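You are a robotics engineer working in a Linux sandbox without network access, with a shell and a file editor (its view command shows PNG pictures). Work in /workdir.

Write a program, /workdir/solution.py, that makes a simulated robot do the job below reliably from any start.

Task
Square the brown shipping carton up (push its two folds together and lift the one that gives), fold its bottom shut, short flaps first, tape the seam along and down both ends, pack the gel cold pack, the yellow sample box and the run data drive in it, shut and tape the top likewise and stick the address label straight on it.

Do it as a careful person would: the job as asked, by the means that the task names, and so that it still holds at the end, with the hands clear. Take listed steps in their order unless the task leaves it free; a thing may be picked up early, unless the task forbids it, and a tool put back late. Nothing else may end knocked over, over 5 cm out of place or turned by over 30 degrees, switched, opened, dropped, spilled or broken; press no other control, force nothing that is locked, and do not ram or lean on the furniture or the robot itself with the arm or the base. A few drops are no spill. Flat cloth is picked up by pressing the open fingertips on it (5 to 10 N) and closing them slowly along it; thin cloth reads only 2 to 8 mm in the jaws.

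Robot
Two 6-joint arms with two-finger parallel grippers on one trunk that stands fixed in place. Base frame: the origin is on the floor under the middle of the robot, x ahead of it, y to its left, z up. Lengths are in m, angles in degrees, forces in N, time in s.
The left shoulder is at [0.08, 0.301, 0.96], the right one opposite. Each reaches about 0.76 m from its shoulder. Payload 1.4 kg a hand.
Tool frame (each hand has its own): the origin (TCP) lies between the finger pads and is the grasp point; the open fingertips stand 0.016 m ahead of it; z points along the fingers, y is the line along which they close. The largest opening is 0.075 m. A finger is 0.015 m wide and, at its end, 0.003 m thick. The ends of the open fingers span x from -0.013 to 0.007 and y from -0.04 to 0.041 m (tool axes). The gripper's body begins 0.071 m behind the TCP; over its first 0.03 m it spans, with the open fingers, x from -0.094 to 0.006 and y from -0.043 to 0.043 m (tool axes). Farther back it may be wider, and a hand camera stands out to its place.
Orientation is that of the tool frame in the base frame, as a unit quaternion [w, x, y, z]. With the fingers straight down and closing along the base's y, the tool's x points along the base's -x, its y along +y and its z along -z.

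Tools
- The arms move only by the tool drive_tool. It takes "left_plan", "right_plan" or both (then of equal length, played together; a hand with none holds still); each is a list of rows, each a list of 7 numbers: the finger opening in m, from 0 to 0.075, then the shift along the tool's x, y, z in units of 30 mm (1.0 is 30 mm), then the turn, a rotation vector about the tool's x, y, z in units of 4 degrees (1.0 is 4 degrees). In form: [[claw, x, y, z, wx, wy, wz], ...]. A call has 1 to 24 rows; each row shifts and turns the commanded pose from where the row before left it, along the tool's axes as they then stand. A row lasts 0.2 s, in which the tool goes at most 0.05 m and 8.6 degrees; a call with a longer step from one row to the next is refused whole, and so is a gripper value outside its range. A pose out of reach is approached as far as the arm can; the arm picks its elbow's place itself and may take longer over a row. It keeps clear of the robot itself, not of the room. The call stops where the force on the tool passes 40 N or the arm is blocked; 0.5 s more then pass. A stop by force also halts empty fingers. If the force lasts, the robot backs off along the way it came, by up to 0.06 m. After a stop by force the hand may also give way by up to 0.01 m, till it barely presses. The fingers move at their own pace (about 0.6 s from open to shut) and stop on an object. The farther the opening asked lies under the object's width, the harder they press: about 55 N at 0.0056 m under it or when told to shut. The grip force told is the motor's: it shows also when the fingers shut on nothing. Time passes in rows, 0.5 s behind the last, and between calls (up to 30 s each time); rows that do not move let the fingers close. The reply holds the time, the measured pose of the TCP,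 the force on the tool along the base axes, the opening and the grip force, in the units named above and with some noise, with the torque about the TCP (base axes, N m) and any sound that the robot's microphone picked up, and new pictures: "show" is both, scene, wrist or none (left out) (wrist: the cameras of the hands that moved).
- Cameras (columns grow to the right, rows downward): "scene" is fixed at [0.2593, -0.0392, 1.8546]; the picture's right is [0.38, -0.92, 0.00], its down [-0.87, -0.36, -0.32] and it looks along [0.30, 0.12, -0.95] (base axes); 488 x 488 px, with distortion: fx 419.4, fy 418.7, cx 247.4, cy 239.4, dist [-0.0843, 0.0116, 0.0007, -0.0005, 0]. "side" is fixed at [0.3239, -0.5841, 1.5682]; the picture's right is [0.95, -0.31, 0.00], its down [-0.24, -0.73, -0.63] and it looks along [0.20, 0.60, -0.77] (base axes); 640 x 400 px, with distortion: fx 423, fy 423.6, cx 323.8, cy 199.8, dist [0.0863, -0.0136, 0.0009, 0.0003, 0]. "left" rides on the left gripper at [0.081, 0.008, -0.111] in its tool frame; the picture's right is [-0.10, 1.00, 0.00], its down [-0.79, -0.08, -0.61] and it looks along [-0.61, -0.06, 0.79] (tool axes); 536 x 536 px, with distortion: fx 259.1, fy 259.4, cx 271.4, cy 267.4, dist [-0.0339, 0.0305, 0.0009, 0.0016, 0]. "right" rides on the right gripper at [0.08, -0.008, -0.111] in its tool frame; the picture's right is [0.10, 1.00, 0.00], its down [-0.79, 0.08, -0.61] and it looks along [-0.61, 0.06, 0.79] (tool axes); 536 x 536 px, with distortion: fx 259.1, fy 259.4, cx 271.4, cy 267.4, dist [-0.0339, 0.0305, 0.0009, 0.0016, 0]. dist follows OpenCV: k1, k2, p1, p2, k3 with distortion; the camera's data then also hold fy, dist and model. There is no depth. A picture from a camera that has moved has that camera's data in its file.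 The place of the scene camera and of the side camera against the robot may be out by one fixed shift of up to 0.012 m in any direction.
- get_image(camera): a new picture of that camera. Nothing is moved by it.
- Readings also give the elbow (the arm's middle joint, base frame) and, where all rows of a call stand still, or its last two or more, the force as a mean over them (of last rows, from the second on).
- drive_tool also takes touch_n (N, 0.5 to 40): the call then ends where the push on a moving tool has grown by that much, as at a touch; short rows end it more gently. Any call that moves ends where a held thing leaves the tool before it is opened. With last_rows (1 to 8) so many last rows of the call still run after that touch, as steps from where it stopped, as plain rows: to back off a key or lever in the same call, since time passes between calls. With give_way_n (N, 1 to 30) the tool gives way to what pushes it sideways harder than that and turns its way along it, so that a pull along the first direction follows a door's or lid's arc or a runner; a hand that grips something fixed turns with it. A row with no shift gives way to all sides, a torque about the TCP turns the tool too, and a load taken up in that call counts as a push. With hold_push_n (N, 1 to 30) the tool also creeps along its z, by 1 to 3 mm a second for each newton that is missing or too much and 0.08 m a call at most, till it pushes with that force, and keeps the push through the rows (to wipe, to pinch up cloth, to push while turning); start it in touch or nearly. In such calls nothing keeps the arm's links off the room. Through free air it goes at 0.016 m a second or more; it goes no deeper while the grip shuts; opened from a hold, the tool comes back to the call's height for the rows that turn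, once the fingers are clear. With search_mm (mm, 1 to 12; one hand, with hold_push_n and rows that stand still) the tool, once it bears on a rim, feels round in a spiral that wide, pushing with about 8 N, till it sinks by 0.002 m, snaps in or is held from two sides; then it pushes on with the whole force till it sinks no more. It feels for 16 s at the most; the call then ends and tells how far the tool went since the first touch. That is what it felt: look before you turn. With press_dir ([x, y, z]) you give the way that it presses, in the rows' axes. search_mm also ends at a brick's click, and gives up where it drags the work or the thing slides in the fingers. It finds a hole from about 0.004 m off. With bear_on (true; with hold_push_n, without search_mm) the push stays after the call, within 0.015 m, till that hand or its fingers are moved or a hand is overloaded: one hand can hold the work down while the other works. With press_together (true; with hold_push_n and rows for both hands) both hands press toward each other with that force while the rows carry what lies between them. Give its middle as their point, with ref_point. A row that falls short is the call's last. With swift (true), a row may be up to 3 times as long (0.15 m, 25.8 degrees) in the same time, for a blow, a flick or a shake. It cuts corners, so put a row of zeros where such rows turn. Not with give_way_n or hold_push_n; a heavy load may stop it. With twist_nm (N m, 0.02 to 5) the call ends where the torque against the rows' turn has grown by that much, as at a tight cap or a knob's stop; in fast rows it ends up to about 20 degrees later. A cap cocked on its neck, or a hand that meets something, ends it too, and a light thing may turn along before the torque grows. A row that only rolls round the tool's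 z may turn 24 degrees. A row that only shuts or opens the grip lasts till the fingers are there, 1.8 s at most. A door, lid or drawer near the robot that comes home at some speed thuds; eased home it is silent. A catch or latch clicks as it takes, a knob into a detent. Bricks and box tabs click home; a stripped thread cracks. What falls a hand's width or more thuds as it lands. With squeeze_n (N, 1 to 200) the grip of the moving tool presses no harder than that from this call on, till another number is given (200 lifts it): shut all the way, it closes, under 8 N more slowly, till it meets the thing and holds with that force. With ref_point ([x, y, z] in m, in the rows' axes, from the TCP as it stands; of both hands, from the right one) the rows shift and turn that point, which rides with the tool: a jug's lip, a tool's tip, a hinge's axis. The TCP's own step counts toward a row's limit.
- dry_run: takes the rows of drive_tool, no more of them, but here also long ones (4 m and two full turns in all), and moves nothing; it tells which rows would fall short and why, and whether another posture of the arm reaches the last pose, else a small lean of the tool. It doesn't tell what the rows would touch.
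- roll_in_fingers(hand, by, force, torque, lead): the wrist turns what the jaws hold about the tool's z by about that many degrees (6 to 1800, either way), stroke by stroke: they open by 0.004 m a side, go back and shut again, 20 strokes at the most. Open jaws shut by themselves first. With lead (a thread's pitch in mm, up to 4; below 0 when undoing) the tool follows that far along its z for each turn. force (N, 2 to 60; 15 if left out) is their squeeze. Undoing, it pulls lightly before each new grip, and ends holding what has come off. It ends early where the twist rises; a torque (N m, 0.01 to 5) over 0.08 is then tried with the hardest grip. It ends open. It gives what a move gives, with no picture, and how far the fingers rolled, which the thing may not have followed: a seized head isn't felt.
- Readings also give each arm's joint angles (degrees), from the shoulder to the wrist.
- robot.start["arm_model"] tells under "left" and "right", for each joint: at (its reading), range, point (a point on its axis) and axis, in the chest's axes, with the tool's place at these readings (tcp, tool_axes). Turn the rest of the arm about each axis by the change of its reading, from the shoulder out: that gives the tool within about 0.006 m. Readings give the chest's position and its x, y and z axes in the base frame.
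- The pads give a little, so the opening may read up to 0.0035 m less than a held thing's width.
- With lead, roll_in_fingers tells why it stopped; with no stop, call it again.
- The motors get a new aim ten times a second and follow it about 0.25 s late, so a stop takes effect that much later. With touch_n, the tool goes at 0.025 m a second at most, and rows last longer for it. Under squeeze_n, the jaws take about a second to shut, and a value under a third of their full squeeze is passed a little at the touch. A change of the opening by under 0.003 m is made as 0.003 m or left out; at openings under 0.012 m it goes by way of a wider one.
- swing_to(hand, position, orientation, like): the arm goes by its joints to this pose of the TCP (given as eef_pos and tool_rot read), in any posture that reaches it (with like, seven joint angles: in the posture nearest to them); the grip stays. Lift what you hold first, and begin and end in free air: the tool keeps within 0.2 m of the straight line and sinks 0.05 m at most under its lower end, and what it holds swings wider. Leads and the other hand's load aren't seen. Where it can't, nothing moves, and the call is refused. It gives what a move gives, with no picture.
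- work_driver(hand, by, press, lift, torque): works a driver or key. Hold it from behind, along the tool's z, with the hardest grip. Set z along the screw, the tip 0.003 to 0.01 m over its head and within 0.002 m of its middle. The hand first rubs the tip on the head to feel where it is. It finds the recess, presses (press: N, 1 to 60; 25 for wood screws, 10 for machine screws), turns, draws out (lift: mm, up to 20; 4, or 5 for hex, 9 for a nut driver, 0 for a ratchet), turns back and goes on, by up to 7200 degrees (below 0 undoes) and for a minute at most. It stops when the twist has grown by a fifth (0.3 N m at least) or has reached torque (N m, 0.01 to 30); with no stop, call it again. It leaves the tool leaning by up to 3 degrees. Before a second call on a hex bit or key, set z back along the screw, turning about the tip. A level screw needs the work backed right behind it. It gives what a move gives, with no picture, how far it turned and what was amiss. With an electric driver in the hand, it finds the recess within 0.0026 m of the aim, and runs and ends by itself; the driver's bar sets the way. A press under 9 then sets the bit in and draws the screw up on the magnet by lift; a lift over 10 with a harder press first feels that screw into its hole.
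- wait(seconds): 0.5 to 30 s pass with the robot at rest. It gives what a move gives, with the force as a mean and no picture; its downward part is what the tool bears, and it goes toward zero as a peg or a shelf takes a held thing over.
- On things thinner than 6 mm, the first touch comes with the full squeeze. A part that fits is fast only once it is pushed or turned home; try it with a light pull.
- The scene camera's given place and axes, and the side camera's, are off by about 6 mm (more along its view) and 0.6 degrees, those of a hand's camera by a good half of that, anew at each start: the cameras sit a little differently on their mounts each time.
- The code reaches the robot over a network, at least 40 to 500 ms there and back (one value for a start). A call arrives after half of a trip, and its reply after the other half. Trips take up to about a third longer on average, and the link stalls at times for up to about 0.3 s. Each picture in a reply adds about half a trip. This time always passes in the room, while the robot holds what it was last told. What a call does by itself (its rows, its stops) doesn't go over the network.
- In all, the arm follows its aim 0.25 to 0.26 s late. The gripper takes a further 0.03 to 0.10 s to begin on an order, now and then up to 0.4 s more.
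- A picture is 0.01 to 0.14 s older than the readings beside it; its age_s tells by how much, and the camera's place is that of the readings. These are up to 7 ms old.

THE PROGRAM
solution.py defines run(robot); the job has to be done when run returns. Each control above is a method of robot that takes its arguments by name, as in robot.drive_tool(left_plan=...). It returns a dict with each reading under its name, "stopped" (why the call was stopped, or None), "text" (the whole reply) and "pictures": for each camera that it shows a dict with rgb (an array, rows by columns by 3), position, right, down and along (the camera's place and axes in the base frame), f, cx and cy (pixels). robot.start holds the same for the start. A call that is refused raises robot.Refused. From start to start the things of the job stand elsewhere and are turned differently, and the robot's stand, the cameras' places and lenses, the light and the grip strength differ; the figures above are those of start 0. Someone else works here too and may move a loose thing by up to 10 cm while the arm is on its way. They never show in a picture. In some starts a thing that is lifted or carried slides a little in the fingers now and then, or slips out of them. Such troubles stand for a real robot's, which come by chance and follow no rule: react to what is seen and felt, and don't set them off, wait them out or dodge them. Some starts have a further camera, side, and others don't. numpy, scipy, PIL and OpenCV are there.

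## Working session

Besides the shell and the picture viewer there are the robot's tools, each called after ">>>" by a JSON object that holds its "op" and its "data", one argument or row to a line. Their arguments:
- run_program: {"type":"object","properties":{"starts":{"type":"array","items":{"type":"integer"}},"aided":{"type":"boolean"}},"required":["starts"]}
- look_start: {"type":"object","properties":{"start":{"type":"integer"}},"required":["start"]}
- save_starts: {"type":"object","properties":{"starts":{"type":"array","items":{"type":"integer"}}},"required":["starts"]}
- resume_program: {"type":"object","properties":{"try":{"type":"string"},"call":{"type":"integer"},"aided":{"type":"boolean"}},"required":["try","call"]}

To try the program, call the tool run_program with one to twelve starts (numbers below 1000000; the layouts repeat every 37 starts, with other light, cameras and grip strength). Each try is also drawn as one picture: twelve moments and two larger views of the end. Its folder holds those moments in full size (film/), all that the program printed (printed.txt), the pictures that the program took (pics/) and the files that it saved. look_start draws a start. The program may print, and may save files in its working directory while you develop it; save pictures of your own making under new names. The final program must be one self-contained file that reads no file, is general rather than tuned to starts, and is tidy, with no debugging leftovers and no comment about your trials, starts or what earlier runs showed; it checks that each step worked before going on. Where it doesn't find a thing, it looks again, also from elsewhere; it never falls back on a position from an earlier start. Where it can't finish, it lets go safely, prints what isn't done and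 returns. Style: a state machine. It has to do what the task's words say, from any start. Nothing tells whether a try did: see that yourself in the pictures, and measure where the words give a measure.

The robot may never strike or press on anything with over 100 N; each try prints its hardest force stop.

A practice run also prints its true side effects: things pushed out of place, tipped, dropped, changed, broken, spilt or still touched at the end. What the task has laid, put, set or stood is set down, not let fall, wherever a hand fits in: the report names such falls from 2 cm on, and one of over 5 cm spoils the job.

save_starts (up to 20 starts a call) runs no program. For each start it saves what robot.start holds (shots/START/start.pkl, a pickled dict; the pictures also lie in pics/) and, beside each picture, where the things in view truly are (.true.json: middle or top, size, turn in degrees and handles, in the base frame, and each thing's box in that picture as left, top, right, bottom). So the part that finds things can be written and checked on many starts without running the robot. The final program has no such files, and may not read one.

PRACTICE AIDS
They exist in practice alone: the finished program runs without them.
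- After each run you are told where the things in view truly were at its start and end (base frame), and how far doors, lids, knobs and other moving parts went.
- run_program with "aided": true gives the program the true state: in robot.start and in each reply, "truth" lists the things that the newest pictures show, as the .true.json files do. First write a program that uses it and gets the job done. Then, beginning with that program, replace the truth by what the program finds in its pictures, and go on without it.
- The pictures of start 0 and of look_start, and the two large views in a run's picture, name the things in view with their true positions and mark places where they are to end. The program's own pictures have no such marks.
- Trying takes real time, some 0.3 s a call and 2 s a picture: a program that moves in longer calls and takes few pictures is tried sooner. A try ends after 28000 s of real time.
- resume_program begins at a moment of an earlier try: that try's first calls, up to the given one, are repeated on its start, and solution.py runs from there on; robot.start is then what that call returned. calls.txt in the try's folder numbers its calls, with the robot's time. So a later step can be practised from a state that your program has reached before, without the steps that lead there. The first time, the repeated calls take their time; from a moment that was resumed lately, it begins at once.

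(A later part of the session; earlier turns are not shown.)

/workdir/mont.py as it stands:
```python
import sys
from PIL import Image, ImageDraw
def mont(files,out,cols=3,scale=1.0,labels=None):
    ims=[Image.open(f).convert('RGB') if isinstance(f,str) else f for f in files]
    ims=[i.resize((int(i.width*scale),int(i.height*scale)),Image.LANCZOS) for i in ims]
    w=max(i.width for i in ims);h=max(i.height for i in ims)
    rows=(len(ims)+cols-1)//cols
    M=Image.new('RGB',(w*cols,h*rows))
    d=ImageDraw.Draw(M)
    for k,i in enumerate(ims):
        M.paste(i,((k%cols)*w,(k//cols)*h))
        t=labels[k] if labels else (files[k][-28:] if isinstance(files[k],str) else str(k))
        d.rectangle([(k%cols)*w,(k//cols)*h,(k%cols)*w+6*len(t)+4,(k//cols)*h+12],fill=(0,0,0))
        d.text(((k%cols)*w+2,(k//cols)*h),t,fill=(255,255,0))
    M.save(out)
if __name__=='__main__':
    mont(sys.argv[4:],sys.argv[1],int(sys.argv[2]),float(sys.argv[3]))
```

```bash
cd /workdir && ls && cat /tmp/x.py && wc -l src/* solution.py
```

```text
__pycache__
b.sh
crop.py
d.sh
ed.py
find_test.py
l.sh
lay.py
layouts.pkl
lib.py
m.sh
mock.py
mont.py
old
ortho.py
p
pics
plan.py
r.sh
runs
see_test.py
shots
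solution.py
src
start0
tab.py
v

def fix(s): s.bench.note_carton(Upright(s.bench.carton.spot,(0,)*4)); return 'pack'
Job.fix=fix
   158 src/bench.py
    86 src/cam.py
   100 src/carton.py
    79 src/dev.py
    90 src/eyes.py
   144 src/job.py
   191 src/kin.py
     1 src/order
   194 src/packer.py
   246 src/rig.py
   116 src/room.py
   115 src/see.py
   324 src/shaper.py
   192 src/taper.py
    92 src/things.py
   116 src/touch.py
    29 src/x1.py
  2248 solution.py
  4521 total
```

>>> {"op": "resume_program", "data": {
  "try": "071_start4",
  "call": 387,
  "aided": true
}}

```text
start 4: the program ran to its end; ended at 1347 s after 381 calls; force stops 0; side effects: none; picture: runs/076_start4/film.png
truly, at the start (base frame, m): brown shipping carton middle [0.413, 0.067, 0.742], turned -55.0 degrees; gel cold pack middle [0.467, 0.517, 0.757], turned -168.0 degrees; brown shipping carton inside top [0.376, 0.041, 0.828], turned -55.0 degrees; yellow sample box middle [0.476, 0.425, 0.765], turned -171.0 degrees; run data drive middle [0.485, 0.333, 0.754], turned -175.0 degrees; address label middle [0.399, -0.475, 0.821], turned -84.0 degrees; brown shipping carton front bottom flap middle [0.336, 0.013, 0.742], turned to 0.0 degrees (shut 90.0, open 0.0); brown shipping carton left bottom flap middle [0.319, 0.044, 0.749], turned to 0.0 degrees (shut 90.0, open 0.0); brown shipping carton back bottom flap middle [0.434, -0.126, 0.752], turned to 0.0 degrees (shut 90.0, open 0.0); outgoing goods board middle [0.476, 0.425, 0.742], turned -174.0 degrees; brown shipping carton left top flap middle [0.466, 0.148, 0.749], turned to 0.0 degrees (shut 90.0, open 0.0); brown shipping carton left wall middle [0.392, 0.096, 0.749], turned to 2.0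 degrees (shut 90.0, open 0.0); brown shipping carton front top flap middle [0.489, 0.121, 0.742], turned to 0.0 degrees (shut 90.0, open 0.0); brown shipping carton back wall middle [0.511, -0.072, 0.752], turned to 178.0 degrees (shut 90.0, open 0.0); blue tape gun middle [0.427, -0.317, 0.774], turned 16.0 degrees; brown shipping carton back top flap middle [0.587, -0.018, 0.752], turned to 0.0 degrees (shut 90.0, open 0.0)
truly, at the end (base frame, m): brown shipping carton middle [0.522, 0.047, 0.792], turned -50.0 degrees; address label middle [0.414, -0.036, 0.845], turned 45.0 degrees; label feeder middle [0.426, -0.474, 0.782], turned -85.0 degrees; packing tool board middle [0.446, -0.395, 0.742], turned -84.0 degrees; outgoing goods board middle [0.476, 0.425, 0.742], turned -174.0 degrees; blue tape gun middle [0.43, -0.319, 0.774], turned 15.0 degrees
truly, parts that move: brown shipping carton front bottom flap turns from 90 (shut) to 0 (open) degrees: 0 at the start, 0 to 90.2 on the way, 90 at the end; brown shipping carton left bottom flap turns from 90 (shut) to 0 (open) degrees: 0 at the start, 0 to 90 on the way, 89.7 at the end; brown shipping carton back bottom flap turns from 90 (shut) to 0 (open) degrees: 0 at the start, 0 to 90.2 on the way, 90 at the end; brown shipping carton left top flap turns from 90 (shut) to 0 (open) degrees: 0 at the start, 0 to 155.3 on the way, 91.1 at the end; brown shipping carton left wall turns from 90 (shut) to 0 (open) degrees: 2 at the start, 2 to 87.8 on the way, 87.7 at the end; brown shipping carton front top flap turns from 90 (shut) to 0 (open) degrees: 0 at the start, 0 to 90 on the way, 89.9 at the end; brown shipping carton back wall turns from 90 (shut) to 0 (open) degrees: 178 at the start, 92.2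 to 178 on the way, 92.3 at the end; brown shipping carton back top flap turns from 90 (shut) to 0 (open) degrees: 0 at the start, 0 to 90.4 on the way, 90.3 at the end
```

View /workdir/runs/076_start4/film.png

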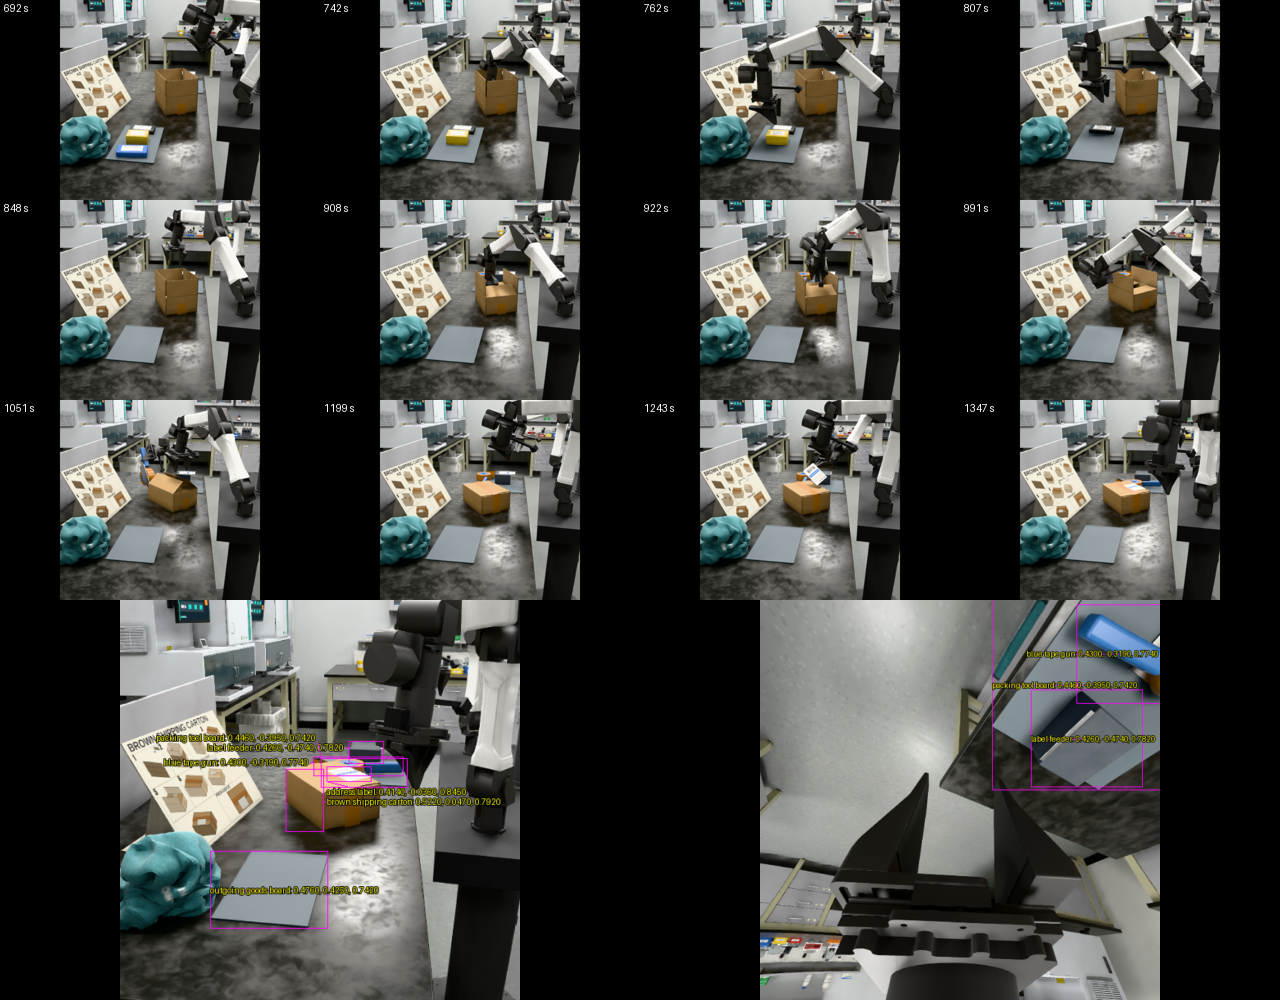

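```bash
cd /workdir && cat l.sh; W=200 ./l.sh 076 | tail -150
```

```text
#!/bin/bash
# l.sh RUN [grep pattern]
cd /workdir; for d in runs/${1}*; do echo "== $d"; grep -E "${2:-.}" $d/log.txt | sed 's/\.0,/,/g; s/\.0\]/]/g; s/, / /g; s/-0 /0 /g; s/None/-/g; s/\([ [-]\)0\./\1./g' | cut -c1-${W:-200}; done
== runs/076_start4
STATE fix #387 sim 693 real 0 cpu 1
STATE pack #387 sim 693 real 0 cpu 1
station [.39 -.01 25] .795
find gel cold pack p169 [.467 .521 12.913] err [0 4 1] .84 .95 True
glance gel cold pack p172 .761 .802
pick gel cold pack .696 [0 0 -1] width .056
rating pack the carton .227
glance carton p175 .906 .917
item gel co p177 [32 -7 -26] yaw 0 tilt 8 [.747 .785] tcp [33 -2 -20] [0 0 -1] 0 in [.403 -.013 .748 28]
item gel co p179 [32 -7 -33] yaw 0 tilt 0 [.747 .771] tcp [17 -1 196] [0 0 1] 0 in [.403 -.013 .748 28]
STATE pack #419 sim 748 real 93 cpu 5
station [.39 -.01 25] .795
find yellow sample box p182 [.476 .428 8.093] err [0 3 -1] .8 .95 True
glance yellow sample box p185 .752 .769
pick yellow sample box 1.0 [0 0 -1] width .056
rating pack the carton .227
glance carton p188 .906 .914
item yellow p190 [-35 0 -18] yaw 1 tilt 8 [.747 .8] tcp [-33 2 -2] [0 0 -2] 0 in [.403 -.013 .748 28]
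item yellow p192 [-36 -1 -25] yaw 0 tilt 0 [.747 .787] tcp [-18 6 196] [0 0 2] 0 in [.402 -.013 .748 27]
STATE pack #448 sim 796 real 188 cpu 9
station [.39 -.01 25] .795
find run data drive p195 [.486 .336 5.227] err [1 3 0] .83 .66 True
glance run data drive p198 .775 .794
pick run data drive 1.0 [0 0 -1] width .054
rating pack the carton .221
glance carton p201 .898 .917
item run da p203 [33 9 -8] yaw 0 tilt 8 [.771 .797] tcp [34 12 -1] [0 0 -2] 0 in [.402 -.013 .748 27]
item run da p205 [31 9 -12] yaw 1 tilt 0 [.771 .789] tcp [17 14 197] [0 0 1] 0 in [.402 -.013 .748 27]
STATE short_flaps #479 sim 847 real 288 cpu 14
station [.4 -.02 25] 1.783
rating fold the flaps 1.812
glance carton p209 .94 .945
reached [117.5 160.406]
SEE p213 Upright [.404 -.015 28.475] [1 67 2 97] .89 | in [.402 -.013 .748 27] tilt 90 wall 88 b [- 90 90 90] t [67 95 0 0]
STATE short_flaps #508 sim 888 real 387 cpu 15
station [.4 -.01 30] 1.269
rating make room for a flap .377
glance carton p216 .904 .915
item run da p218 [31 8 -12] yaw 0 tilt 0 [.771 .789] tcp [30 22 13] [0 0 -2] 2 in [.402 -.013 .748 27]
item run da p220 [31 8 -12] yaw 0 tilt 0 [.771 .789] tcp [32 -11 13] [1 -1 -4] 5 in [.402 -.013 .748 27]
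item gel co p222 [27 -8 -33] yaw -1 tilt 0 [.747 .771] tcp [32 -11 13] [1 -1 -4] 7 in [.402 -.013 .748 27]
in [.402 -.013 .748 27] tilt 90 wall 88 b [- - 90 -] t [67 95 0 0]
rating fold the flaps 1.582
glance carton p226 .851 .88
reached [157.957 119.045]
SEE p230 Upright [.407 -.014 28.424] [2 91 0 70] .85 | in [.402 -.013 .748 27] tilt 90 wall 88 b [90 90 90 90] t [91 95 0 0]
STATE long_flaps #546 sim 946 real 494 cpu 16
station [.43 -.06 51] .9
rating move the carton 1.0
glance carton p234 .899 .912
   conveyed l [-44 66 11] [2 -6 -0] r [48 -167 19] [-1 6 0] p235 in [.402 -.013 .748 27] tilt 90 wall 88 b [90 90 90 90] t [91 95 0 0]
   landed l [-44 66 11] [2 -6 0] r [48 -167 20] [-1 6 0] p236 in [.402 -.013 .748 27] tilt 90 wall 88 b [90 90 90 90] t [91 95 0 0]
SEE p240 Upright [.431 -.062 49.391] [4 90 0 72] .92 | in [.402 -.013 .748 27] tilt 90 wall 88 b [90 90 90 90] t [91 95 0 0]
rating fold the flaps 1.0
glance carton p244 .931 .936
   [8 6] l [81 -7 121] [-3 2 -2] r [-87 8 110] [2 0 0]
   [13 11] l [75 -5 119] [-5 -1 -2] r [-81 8 114] [4 0 -1]
   [22 19] l [65 -4 121] [-6 0 -2] r [-71 5 118] [5 0 -2]
   [32 29] l [53 -3 116] [-6 -1 -3] r [-59 6 113] [4 0 -1]
   [44 38] l [41 -3 108] [-4 0 -4] r [-50 6 108] [5 0 -4]
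   [53 50] l [33 -3 100] [-3 0 -4] r [-38 6 98] [4 0 -3]
   [64 65] l [25 -3 86] [-2 0 -5] r [-28 6 82] [2 0 -4]
   [75 76] l [22 -3 73] [0 0 -6] r [-23 5 69] [1 0 -5]
   [88 85] l [25 0 57] [1 0 -6] r [-22 4 58] [0 -1 -5]
   [89 89] l [25 0 55] [1 1 -4] r [-21 4 55] [0 -1 -6]
   folded l [25 0 55] [1 1 -4] r [-21 4 54] [0 -1 -6] p245 in [.402 -.013 .748 27] tilt 90 wall 88 b [- - 90 90] t [91 95 87 88]
reached [88.929 88.866]
SEE p249 Upright [.432 -.062 48.544] [52 84 51 82] .88 | in [.402 -.013 .748 27] tilt 90 wall 88 b [- - 90 90] t [91 95 49 50]
STATE long_flaps #591 sim 1018 real 623 cpu 21
station [.43 -.07 51] .9
STATE turn_gun #591 sim 1018 real 625 cpu 23
STATE take_gun #591 sim 1018 real 625 cpu 23
find tape gun p252 [.541 -.363 -84.852] err [-1 -3 -0] .68 .74 True
rating take the tape gun 1.0
glance tape gun p255 .573 .595
gun width .022
STATE tape #603 sim 1041 real 657 cpu 23
rating tape the carton .612
glance carton p259 .88 .895
  >>#620 ['heard: snap rip']
  >>#653 ['heard: snap rip']
rips {'right end': 2 'seam': 9 'left end': 3 (0 'right end'): 4 (0 'seam'): 10 (0 'left end'): 3}
STATE park_gun #657 sim 1136 real 939 cpu 24
  >>#658 ['heard: snap']
SEE p263 Upright [.429 -.061 49.543] [90 84 87 83] .86 | in [.402 -.013 .748 27] tilt 90 wall 88 b [- 90 90 -] t [91 95 90 90]
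STATE take_label #670 sim 1164 real 1013 cpu 25
station [.46 -.01 40] .873
rating move the carton 1.0
glance carton p267 .926 .93
SEE p271 Upright [.459 -.013 40.09] [89 83 87 83] .88 | in [.402 -.013 .748 27] tilt 90 wall 88 b [90 90 90 90] t [91 95 90 90]
find address label p274 [.397 -.477 5.808] err [-2 -2 -0] .63 .97 True
rating take the label .623
glance address label p277 .538 .552
label pinched p279 [1 2 83] yaw 1 tilt 5 tcp [-54 28 78] .009 [2 -1 0] 0
  >>#708 ['stopped in row 3 (right hand): the held thing left the tool; the commanded pose is now the measured one']
label out p281 [5 4 85] yaw 6 tilt 12 tcp [-54 27 99] .0 [-2 3 1] 0
label out p283 [4 6 110] yaw 5 tilt 33 tcp [-53 26 131] .0 [-2 4 1] 0
label out p285 [-1 10 155] yaw 4 tilt 52 tcp [-54 25 182] .0 [-2 5 2] 0
STATE stick_label #716 sim 1235 real 1161 cpu 27
rating stick the label on .84
glance carton p288 .92 .924
label over p290 [-58 4 125] yaw 3 tilt 53 tcp [-73 -46 151] .0 [0 0 0] 0
label low p292 [-50 12 52] yaw 5 tilt 0 tcp [-74 -46 61] .0 [1 0 -0] 0
label pressed p294 [-50 12 52] yaw 5 tilt 0 tcp [-74 -45 60] .0 [0 0 -0] 0
label left p296 [-49 12 52] yaw 5 tilt 0 tcp [-122 -59 66] .015 [-1 -1 0] 0
label dabbed p298 [-49 12 52] yaw 5 tilt 0 tcp [-122 -59 66] .015 [-1 -1 0] 0
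STATE tidy #744 sim 1294 real 1355 cpu 28
find tape gun p301 [.54 -.37 -85.526] err [-2 -3 0] .58 .75 True
rating take the tape gun .991
glance tape gun p304 .498 .517
gun width .022
END done #768 real 1447
```

```bash
cd /workdir && cat src/packer.py src/job.py
```

```text
class Packer:
    """Packs with the left hand: the two flat things on each other at the far wall, the yellow box at the near one."""

    LOWER, UPPER, BESIDE = (0.034, -0.002), (0.034, 0.013), (-0.034, 0.004)
    FLOOR = 0.007 - Upright.HEIGHT
    OPEN_TIPS = np.array([(x, y, 0.016) for x in (-0.013, 0.007) for y in (-0.04, 0.04)])
    GRASPS = grid(range(-60, 61, 10), range(-10, 11, 5), (0, 180))
    ENTRIES = grid((90, -90), range(-15, 16, 5), range(-12, 13, 4), range(-30, 31, 15), (-15, 0, 15))

    def __init__(self, bench):
        self.bench, self.arms, self.room = bench, bench.arms, bench.room
        self.packed = []
        self.entries = {up: np.array([rz(turn) @ rx(tilt + more_tilt * up ** 2) @ aim(0, pitch + more_pitch * up ** 2)
                                      for turn, pitch, tilt, more_pitch, more_tilt in self.ENTRIES]) for up in (1, 0.75, 0.5, 0.25, 0)}

    def plan_pick(self, name):
        """Rating, the tool pose to grip a thing in, and the frame that the thing takes between the jaws."""
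        F, (pitch, tilt, roll) = self.bench.places[name], self.GRASPS.T
        R = np.array([rx(t) @ aim(0, p, r) for p, t, r in self.GRASPS])
        height = BOARD + 0.004 + np.maximum(SIZES[name][2] - 0.002, -(self.OPEN_TIPS @ R.transpose(0, 2, 1))[..., 2].min(1))
        T = F @ poses(np.outer(height, UP), R)
        value = rate(self.room, "left", [T, pose(0.07 * UP) @ T], 0.075, touch=("table", "goods board"), skip=(name,))
        i = np.argmax(3 * np.minimum(value, 0.4) - np.abs(pitch) / 80 - np.abs(tilt) / 20 - np.abs(ik_rows("left", T)[0][:, 5]) / 2000)
        return value[i] - abs(tilt[i]) / 50, T[i], F @ pose(height[i] * UP, rx(tilt[i])) @ pose(-height[i] * UP)

    def plan_place(self, box, seat, height, upward=-UP):
        """Rating and the hand's way down to a height over a seat; upward is the held thing's top in the tool frame."""
        end, top = vec(*seat, self.FLOOR + height), vec(seat[0] / 2, seat[1], 0.2)
        stacks = [box.frame @ poses(end + (top - end) * up, R) for up, R in self.entries.items()]
        value = rate(self.room.empty_handed(), "left", stacks, 0.066, [box.blocks()] * 5, touch=("table",))
        slant = np.degrees(np.arccos(np.clip(self.entries[0][:, 2] @ upward, -1, 1)))
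        i = np.argmax(np.minimum(value, 0.5) - slant / 80 - np.abs(self.ENTRIES[:, 3:]).sum(1) / 500)
        return value[i], [stack[i] for stack in stacks]

    def plan_shift(self, box):
        """Rating, and the poses of the shut fingers on the upper thing at either end of the gap between the short flaps."""
        pitches = {"left": (0, -8, 8), "right": (20, 12, 22)}
        ends = both(lambda side: np.array([box.frame @ tip_at((0.032, 0.0145 + 0.01 * SIGN[side] - pitch / 1150, -0.004), aim(-90, pitch))
                                           for pitch in pitches[side]]))
        value = rate(self.room, "left", [pose(z * UP) @ T for T in ends.values() for z in (0, 0.15)], 0.0, skip=("carton",))
        return value.max(), both(lambda side: ends[side][value.argmax()])

    def rating(self, box):
        return min(3.5 * self.plan_place(box, self.LOWER, 0.026)[0], 3.5 * self.plan_place(box, self.BESIDE, 0.042)[0], 1.5 * self.plan_shift(box)[0])

    def shift(self, side):
        """Slide the upper thing away from one end: it is too long for both short flaps to be bent past it where it lies."""
        arms, (value, ends) = self.arms, self.plan_shift(self.bench.carton)
        needs(value, "make room for a flap")
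        start, end = ends[side], ends[other_side(side)]
        force = 1.5 * unit((end - start)[:3, 3]) - 3 * UP
        self.bench.stand_aside("right")
        arms.claw["left"] = 0.0
        self.bench.approach({"left": moved(start, 0.15 * UP)})
        arms.settle({"left": moved(start, 0.1 * UP)})
        arms.move({"left": [start, (start, -3 * UP)]}, 0.012)
        self.told('run data drive') #D
        arms.move({"left": [(start, force), (end, force)]}, 0.008)
        self.told('run data drive'); self.told('gel cold pack'); log(*true_carton()) #D
        arms.move({"left": [end, moved(end, 0.15 * UP)]})

    def fetch(self):
        """Take the next thing that is within reach; if none is, draw the nearest one closer. True if one is held."""
        name = max((name for name in SIZES if name not in self.packed), key=lambda name: min(self.plan_pick(name)[0], 0.2))
        self.bench.sight(name, "left")
        within_reach = self.plan_pick(name)[0] > 0.15
        (self.pick if within_reach else self.drag)(name)
        return within_reach

    def drag(self, name):
        """Slide a thing that lies too far off toward the shoulder, under the fingertips."""
        arms, room, F = self.arms, self.room.empty_handed(), self.bench.places[name]
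        way, top = unit(vec(0.06, 0.3, TABLE) - F[:3, 3]), apply(F, (0, 0, BOARD + SIZES[name][2]))
        start, end = Touch(top + 0.008 * way, UP), Touch(top + 0.098 * way, UP)
        room.drop(name)
        R, value, _ = candidates(room, "left", [start.off(0.04), start, end], arms.at("left")[:3, :3], end_on)
        needs(value[0], "take the " + name)
        arms.claw["left"] = 0.0
        self.bench.approach({"left": start.off(0.04).pose(R[0])}, name)
        arms.settle({"left": start.off(0.02).pose(R[0])})
        arms.move({"left": [start.pose(R[0]), start.pressed(R[0], 5), *((touch.pose(R[0]), 3 * way - 5 * UP) for touch in (start, end)),
                            end.pose(R[0]), end.off(0.04).pose(R[0])]}, 0.009)
        self.bench.note(name, moved(F, 0.09 * way))

    def pick(self, name):
        arms, (_, T, F), (length, width, height) = self.arms, self.plan_pick(name), SIZES[name]
        arms.claw["left"] = 0.075
        self.bench.approach({"left": moved(T, 0.07 * UP)}, name)
        arms.settle({"left": moved(T, 0.045 * UP)})
        arms.settle({"left": T})
        arms.grip("left", 0.0, squeeze_n=12)
        arms.hold(0.5)
        log('pick', name, _, (inv(F) @ T)[:3, 2], 'width', arms.width('left')) #D
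        if abs(arms.width("left") - width) > 0.007:
            arms.grip("left", 0.075, squeeze_n=200)
            raise Again("the %s wasn't gripped" % name)
        middle = vec(0, 0, BOARD + height / 2)
        self.bench.take_up("left", name, inv(T) @ F, [(x * length, 0, middle[2], 0.03) for x in (-0.3, 0, 0.3)], 1.0, middle)
        arms.move({"left": moved(T, 0.07 * UP)}, 0.012)

    def place(self):
        arms, (name, held) = self.arms, self.bench.held["left"]
        under = sum(SIZES[other][2] for other in self.packed if "yellow sample box" not in (name, other))
        seat = self.BESIDE if name == "yellow sample box" else self.UPPER if under else self.LOWER
        value, path = self.plan_place(self.bench.carton, seat, under + inv(held)[2, 3] - BOARD, held[:3, 2])
        needs(value, "pack the carton")
        self.bench.approach({"left": path[0]})
        arms.settle({"left": path[0]})
        arms.move({"left": path[1:3]}, 0.015)
        arms.settle({"left": path[3]})
        arms.move({"left": [path[4], (path[4], -2 * UP)]}, 0.008)
        self.bench.peek('down'); self.told(name) #D
        self.bench.let_go("left", 0.068)
        self.packed.append(name)
        arms.move({"left": path[3::-1]})
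        self.told(name) #D


class Labeller:
    """Lifts the label off its feeder by a corner and sticks it on the near long flap, along the seam."""

    OPTIONS = grid((-75, -62, -88, -50, 62, 50, 75), (68, 60, 52))
    PINCHES = np.array([pose((-0.047, -0.028 * np.sign(yaw), 0), aim(yaw, pitch, 90 * np.sign(yaw))) for yaw, pitch in OPTIONS])
    DABS = ((0.025, 0), (-0.035, 0.018), (-0.035, -0.018), (0.035, -0.018), (0.035, 0.018), (0, 0))

    def __init__(self, bench):
        self.bench, self.arms, self.room = bench, bench.arms, bench.room

    @staticmethod
    def back(T, by, up=0.0):
        """Tool poses drawn back level, against the way that the fingers point."""
        T, way = T.copy(), T[..., :2, 2]
        T[..., :2, 3] -= by * way / np.linalg.norm(way, axis=-1, keepdims=True)
        return pose(up * UP) @ T

    def plan_draw(self):
        """Rating, the best pinch in the label's frame, and the hand's way: before the label, at it, and off the feeder."""
        F, (yaw, pitch) = moved(self.bench.places["address label"], LABEL_HEIGHT * UP), self.OPTIONS.T
        stacks = [F @ pose((-out, 0, up)) @ self.PINCHES for out, up in ((0, 0), (0.01, 0.02), (0.01, 0.05), (0.01, 0.1))]
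        stacks.insert(0, self.back(stacks[0], 0.04))
        value = rate(self.room, "right", stacks, 0.045, touch=("address label",))
        i = np.argmax(np.minimum(value, 0.3) + pitch / 80 - (yaw > 0) / 10 - np.abs(np.abs(yaw) - 70) / 500)
        return value[i], self.PINCHES[i], [stack[i] for stack in stacks]

    def plan(self, box, pinch):
        """Rating, the right hand's pose with the label in its seat, and the left hand's touches with its orientation."""
        seat = pose((-0.045, 0, TOP), rz(90 * np.sign(pinch[1, 3])))
        room, T = self.room.empty_handed(), box.frame @ seat @ pinch
        stacks = [self.back(T[None], *shift) for shift in ((0, 0.1), (0, 0.008), (0.05, 0.016))]
        reach = rate(room, "right", stacks, 0.015, skip=("carton",))[0]
        dabs = [box.touch(apply(seat, (*point, 0)), UP) for point in self.DABS]
        others = [room.posed("right", stacks[i][0]) for i in (1, 2, 2, 2)]
        R, value, _ = candidates(room, "left", dabs[:4], self.arms.at("left")[:3, :3], end_on, others)
        return min(reach, value[0]), T, dabs, R[0]

    def draw(self):
        arms = self.arms
        self.bench.sight("address label", "right")
        value, pinch, path = self.plan_draw()
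        needs(value, "take the label")
        arms.claw["right"] = 0.045
        self.bench.approach({"right": path[0]}, "address label")
        arms.settle({"right": path[0]})
        arms.settle({"right": path[1]})
        arms.grip("right", 0.0, squeeze_n=30)
        arms.hold(0.5)
        self.told('pinched') #D
        for T in path[2:]:
            arms.move({"right": T}, 0.008)
            self.told('out') #D
        self.bench.take_up("right", "label", inv(pinch), [(x, 0, z, 0.04) for x, z in ((-0.02, -0.015), (0.015, -0.035))])

    def stick(self):
        arms = self.arms
        value, T, dabs, R = self.plan(self.bench.carton, inv(self.bench.held["right"][1]))
        needs(value, "stick the label on")
        arms.claw["left"] = 0.0
        self.bench.approach({"right": self.back(T, 0, 0.1)})
        arms.settle({"right": self.back(T, 0, 0.1)})
        self.told('over') #D
        arms.move({"right": self.back(T, 0, 0.008)}, 0.008)
        self.told('low') #D
        arms.carry("right")
        arms.go({"left": dabs[0].off(0.03).pose(R)}, 0.7)
        arms.move({"left": [dabs[0].pose(R), dabs[0].pressed(R, 8)]}, 0.008)
        self.told('pressed') #D
        self.bench.let_go("right", 0.015)
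        arms.move({"right": [self.back(T, 0.01, 0.014), self.back(T, 0.05, 0.016)]}, 0.008)
        self.told('left') #D
        presses = [[dab.off(0.02).pose(R), dab.pose(R), *[dab.pressed(R, 8)] * 3, dab.pose(R), dab.off(0.02).pose(R)] for dab in dabs]
        arms.move({"left": sum(presses, [])[5:]}, 0.012)
        self.told('dabbed') #D


class Job:
    """The state machine: each state does one step, checks it, and names the next state."""

    def __init__(self, robot):
        self.bench = bench = Bench(robot)
        self.arms, self.mover, self.folder, self.gun = bench.arms, Mover(bench), Folder(bench), Gun(bench)
        self.squarer, self.taper, self.packer, self.labeller = Squarer(bench), Taper(bench, self.gun), Packer(bench), Labeller(bench)
        self.visits, self.broken_off, self.uncreased = Counter(), None, SIDES

    def survey(self):
        self.bench.survey()
        return "square"

    def square(self):
        angle = self.bench.carton.angles[0]
        if angle < 30:
            self.squarer.make_room()
            self.squarer.open(min(1.3, 0.9 + 0.1 * self.visits["square"]))
        elif angle < 84:
            self.squarer.bend()
        else:
            return "stand_up"
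        return "square"

    def stand_up(self):
        lying = self.bench.carton
        goal, _ = self.mover.station(lambda x: min(self.folder.plan(Inverted(x, (0,) * 4), SHORT)[0], self.mover.plan_tip(x)[0]),
                                     range(-10, 41, 5))
        self.mover.tip(goal)
        return "short_flaps" if self.bench.see_carton(Inverted(goal, (0,) * 4), lying).HEIGHT else "square"

    def short_flaps(self):
        box = self.bench.carton
        self.mover.bring(lambda x: self.folder.plan(box._replace(spot=x), SHORT)[0], range(-10, 41, 5))
        next_up = SIDES if box.LEGS else self.uncreased[-1:]
        if not box.LEGS and self.visits["short_flaps"] > 1:
            self.packer.shift(*next_up)
        reached = self.folder.fold(SHORT, vec(*(158 if side in next_up else 118 for side in SIDES)))
        self.bench.see_carton()
        self.uncreased = [side for side, angle in zip(SIDES, reached) if side in self.uncreased and angle < 149 - 3 * self.visits["short_flaps"]]
        return "short_flaps" if self.uncreased else "long_flaps"

    def long_flaps(self):
        box = self.bench.carton
        self.mover.bring(lambda x: min(self.taper.plan(box._replace(spot=x))[0], self.folder.plan(box._replace(spot=x), LONG)[0]),
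                         range(42, 82, 3), self.taper.limits)
        if min(self.bench.carton.angles[::2]) > 36:
            return "turn_gun"
        self.folder.fold(LONG, vec(90, 90))
        self.uncreased = SIDES
        return "long_flaps" if max(self.bench.see_carton().angles[::2]) > 15 else "short_flaps"

    def turn_gun(self):
        if self.gun.park is None:
            self.gun.find_park()
        if self.gun.ratings(self.bench.places["tape gun"][None], REVERSED).max() < 0:
            self.gun.lay(self.gun.park)
        return "take_gun"

    def take_gun(self):
        self.gun.take(REVERSED)
        return "tape"

    def tape(self):
        if not self.gun.in_hand():
            return "turn_gun"
        if self.visits["tape"] > 1 and self.taper.plan(self.bench.carton)[0] < -0.1:
            self.gun.lay(self.gun.park)
            return "long_flaps"
        return "park_gun" if self.taper.tape() else "tape"

    def park_gun(self):
        self.gun.lay(self.gun.park)
        box = self.bench.see_carton()
        if min(box.angles[::2]) < 70:
            return "long_flaps"
        self.visits.clear()
        return "turn_over" if box.LEGS else "take_label"

    def handy(self, x):
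        """How well the open carton stands at a spot for being packed and for its first folds."""
        box = Upright(x, (0,) * 4)
        return min(self.packer.rating(box), self.folder.plan(box, SHORT)[0])

    def turn_over(self):
        box, grips = self.bench.carton, both(lambda side: on_wall(SHORT[side], -0.033, -SIGN[side] * 0.007))
        land = Upright.HEIGHT - Inverted.HEIGHT + 2 * 0.033
        self.mover.bring(lambda x: self.mover.plan(grips, x, 0.08, land, box._replace(spot=x))[0], range(10, 46, 5))
        goal, _ = self.mover.station(lambda x: min(self.handy(x), self.mover.plan(grips, x, 0.08, land)[0]), range(-10, 41, 5))
        self.mover.convey(grips, goal, 6.5, 0.08, land)
        self.bench.note_carton(Upright(goal, (0,) * 4))
        unturned = box._replace(spot=self.bench.see_carton().spot)
        if not shows_tape(self.bench.views, unturned):
            return "pack"
        self.bench.note_carton(unturned)
        return "turn_over"

    def pack(self):
        packer = self.packer
        if "left" not in self.bench.held:
            self.mover.bring(self.handy, range(-10, 41, 5))
            self.bench.stand_aside("right")
            if not packer.fetch():
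                return "pack"
        packer.place()
        self.visits.clear()
        return "pack" if len(packer.packed) < len(SIZES) else "short_flaps"

    def take_label(self):
        box, pinch = self.bench.carton, self.labeller.plan_draw()[1]
        self.mover.bring(lambda x: self.labeller.plan(box._replace(spot=x), pinch)[0], range(10, 82, 5))
        self.labeller.draw()
        return "stick_label"

    def stick_label(self):
        self.labeller.stick()
        return "tidy"

    def tidy(self):
        self.bench.stand_aside("left")
        self.gun.lay(self.gun.home)
        self.bench.stand_aside("right")
        return "done"

    def recover(self):
        self.bench.withdraw()
        if self.bench.carton is not None:
            self.bench.see_carton()
        return self.broken_off

    def step(self, state):
        self.visits[state] += 1
        if self.visits[state] > 8:
            raise GiveUp("the step %s didn't succeed" % state)
        try:
            return getattr(self, state)()
        except Again as reason:
            log('!! again', str(reason)); DEV['again'] -= 1 #D
            if DEV['again'] < 0: raise #D
            if state != "recover":
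                self.broken_off = state
            return "recover"
```

```bash
cd /workdir && cat m.sh crop.py; ls runs/076_start4/pics | tail -40; ls runs/076_start4/film
```

```text
#!/bin/bash
# m.sh run cols scale ids...   (ids: numbers of my own pictures, or a camera name for all of it)
cd /workdir; d=$(ls -d runs/$1*); c=$2; s=$3; shift 3; f=""
for i in "$@"; do if [[ $i =~ ^[0-9]+$ ]]; then f="$f $(ls $d/p$(printf %03d $i)_*.png)"; else f="$f $(ls $d/p[0-9]*_$i.png)"; fi; done
python3 mont.py v/a.png $c $s $f
import sys,glob,pickle,numpy as np,cv2
# crop.py RUN cols half scale ids... : crops round the carton
run,cols,half,sc=sys.argv[1],int(sys.argv[2]),int(sys.argv[3]),float(sys.argv[4]); out=[]
exec(open('/workdir/src/kin.py').read()); exec(open('/workdir/src/cam.py').read())
for i in sys.argv[5:]:
    f=glob.glob(f'/workdir/runs/{run}*/p{int(i):03d}_*.png')[0]; d=pickle.load(open(f[:-3]+'pkl','rb')); im=cv2.imread(f)
    p=np.array(d['T']['inside']['top']); p[2]=0.9; v=p-d['position']; z=v@d['along']
    u=int(d['cx']+d['f']*(v@d['right'])/z); w=int(d['cy']+d['f']*(v@d['down'])/z)
    im=cv2.copyMakeBorder(im,half,half,half,half,0)[w:w+2*half,u:u+2*half]; im=cv2.resize(im,None,fx=sc,fy=sc,interpolation=cv2.INTER_CUBIC)
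    cv2.putText(im,str(i),(3,14),0,.5,(0,255,255)); out.append(im)
while len(out)%cols: out.append(out[0]*0)
cv2.imwrite('/workdir/v/a.png',np.vstack([np.hstack(out[i:i+cols]) for i in range(0,len(out),cols)]))
774_side.json
774_side.png
777_scene.json
777_scene.png
778_side.json
778_side.png
779_right.json
779_right.png
781_right.json
781_right.png
782_side.json
782_side.png
784_right.json
784_right.png
785_side.json
785_side.png
789_right.json
789_right.png
790_side.json
790_side.png
794_right.json
794_right.png
795_side.json
795_side.png
801_right.json
801_right.png
802_side.json
802_side.png
806_right.json
806_right.png
808_scene.json
808_scene.png
809_side.json
809_side.png
811_scene.json
811_scene.png
812_side.json
812_side.png
813_right.json
813_right.png
00_692s.png
01_742s.png
02_762s.png
03_807s.png
04_848s.png
05_908s.png
06_922s.png
07_991s.png
08_1051s.png
09_1199s.png
10_1243s.png
11_1347s.png
```

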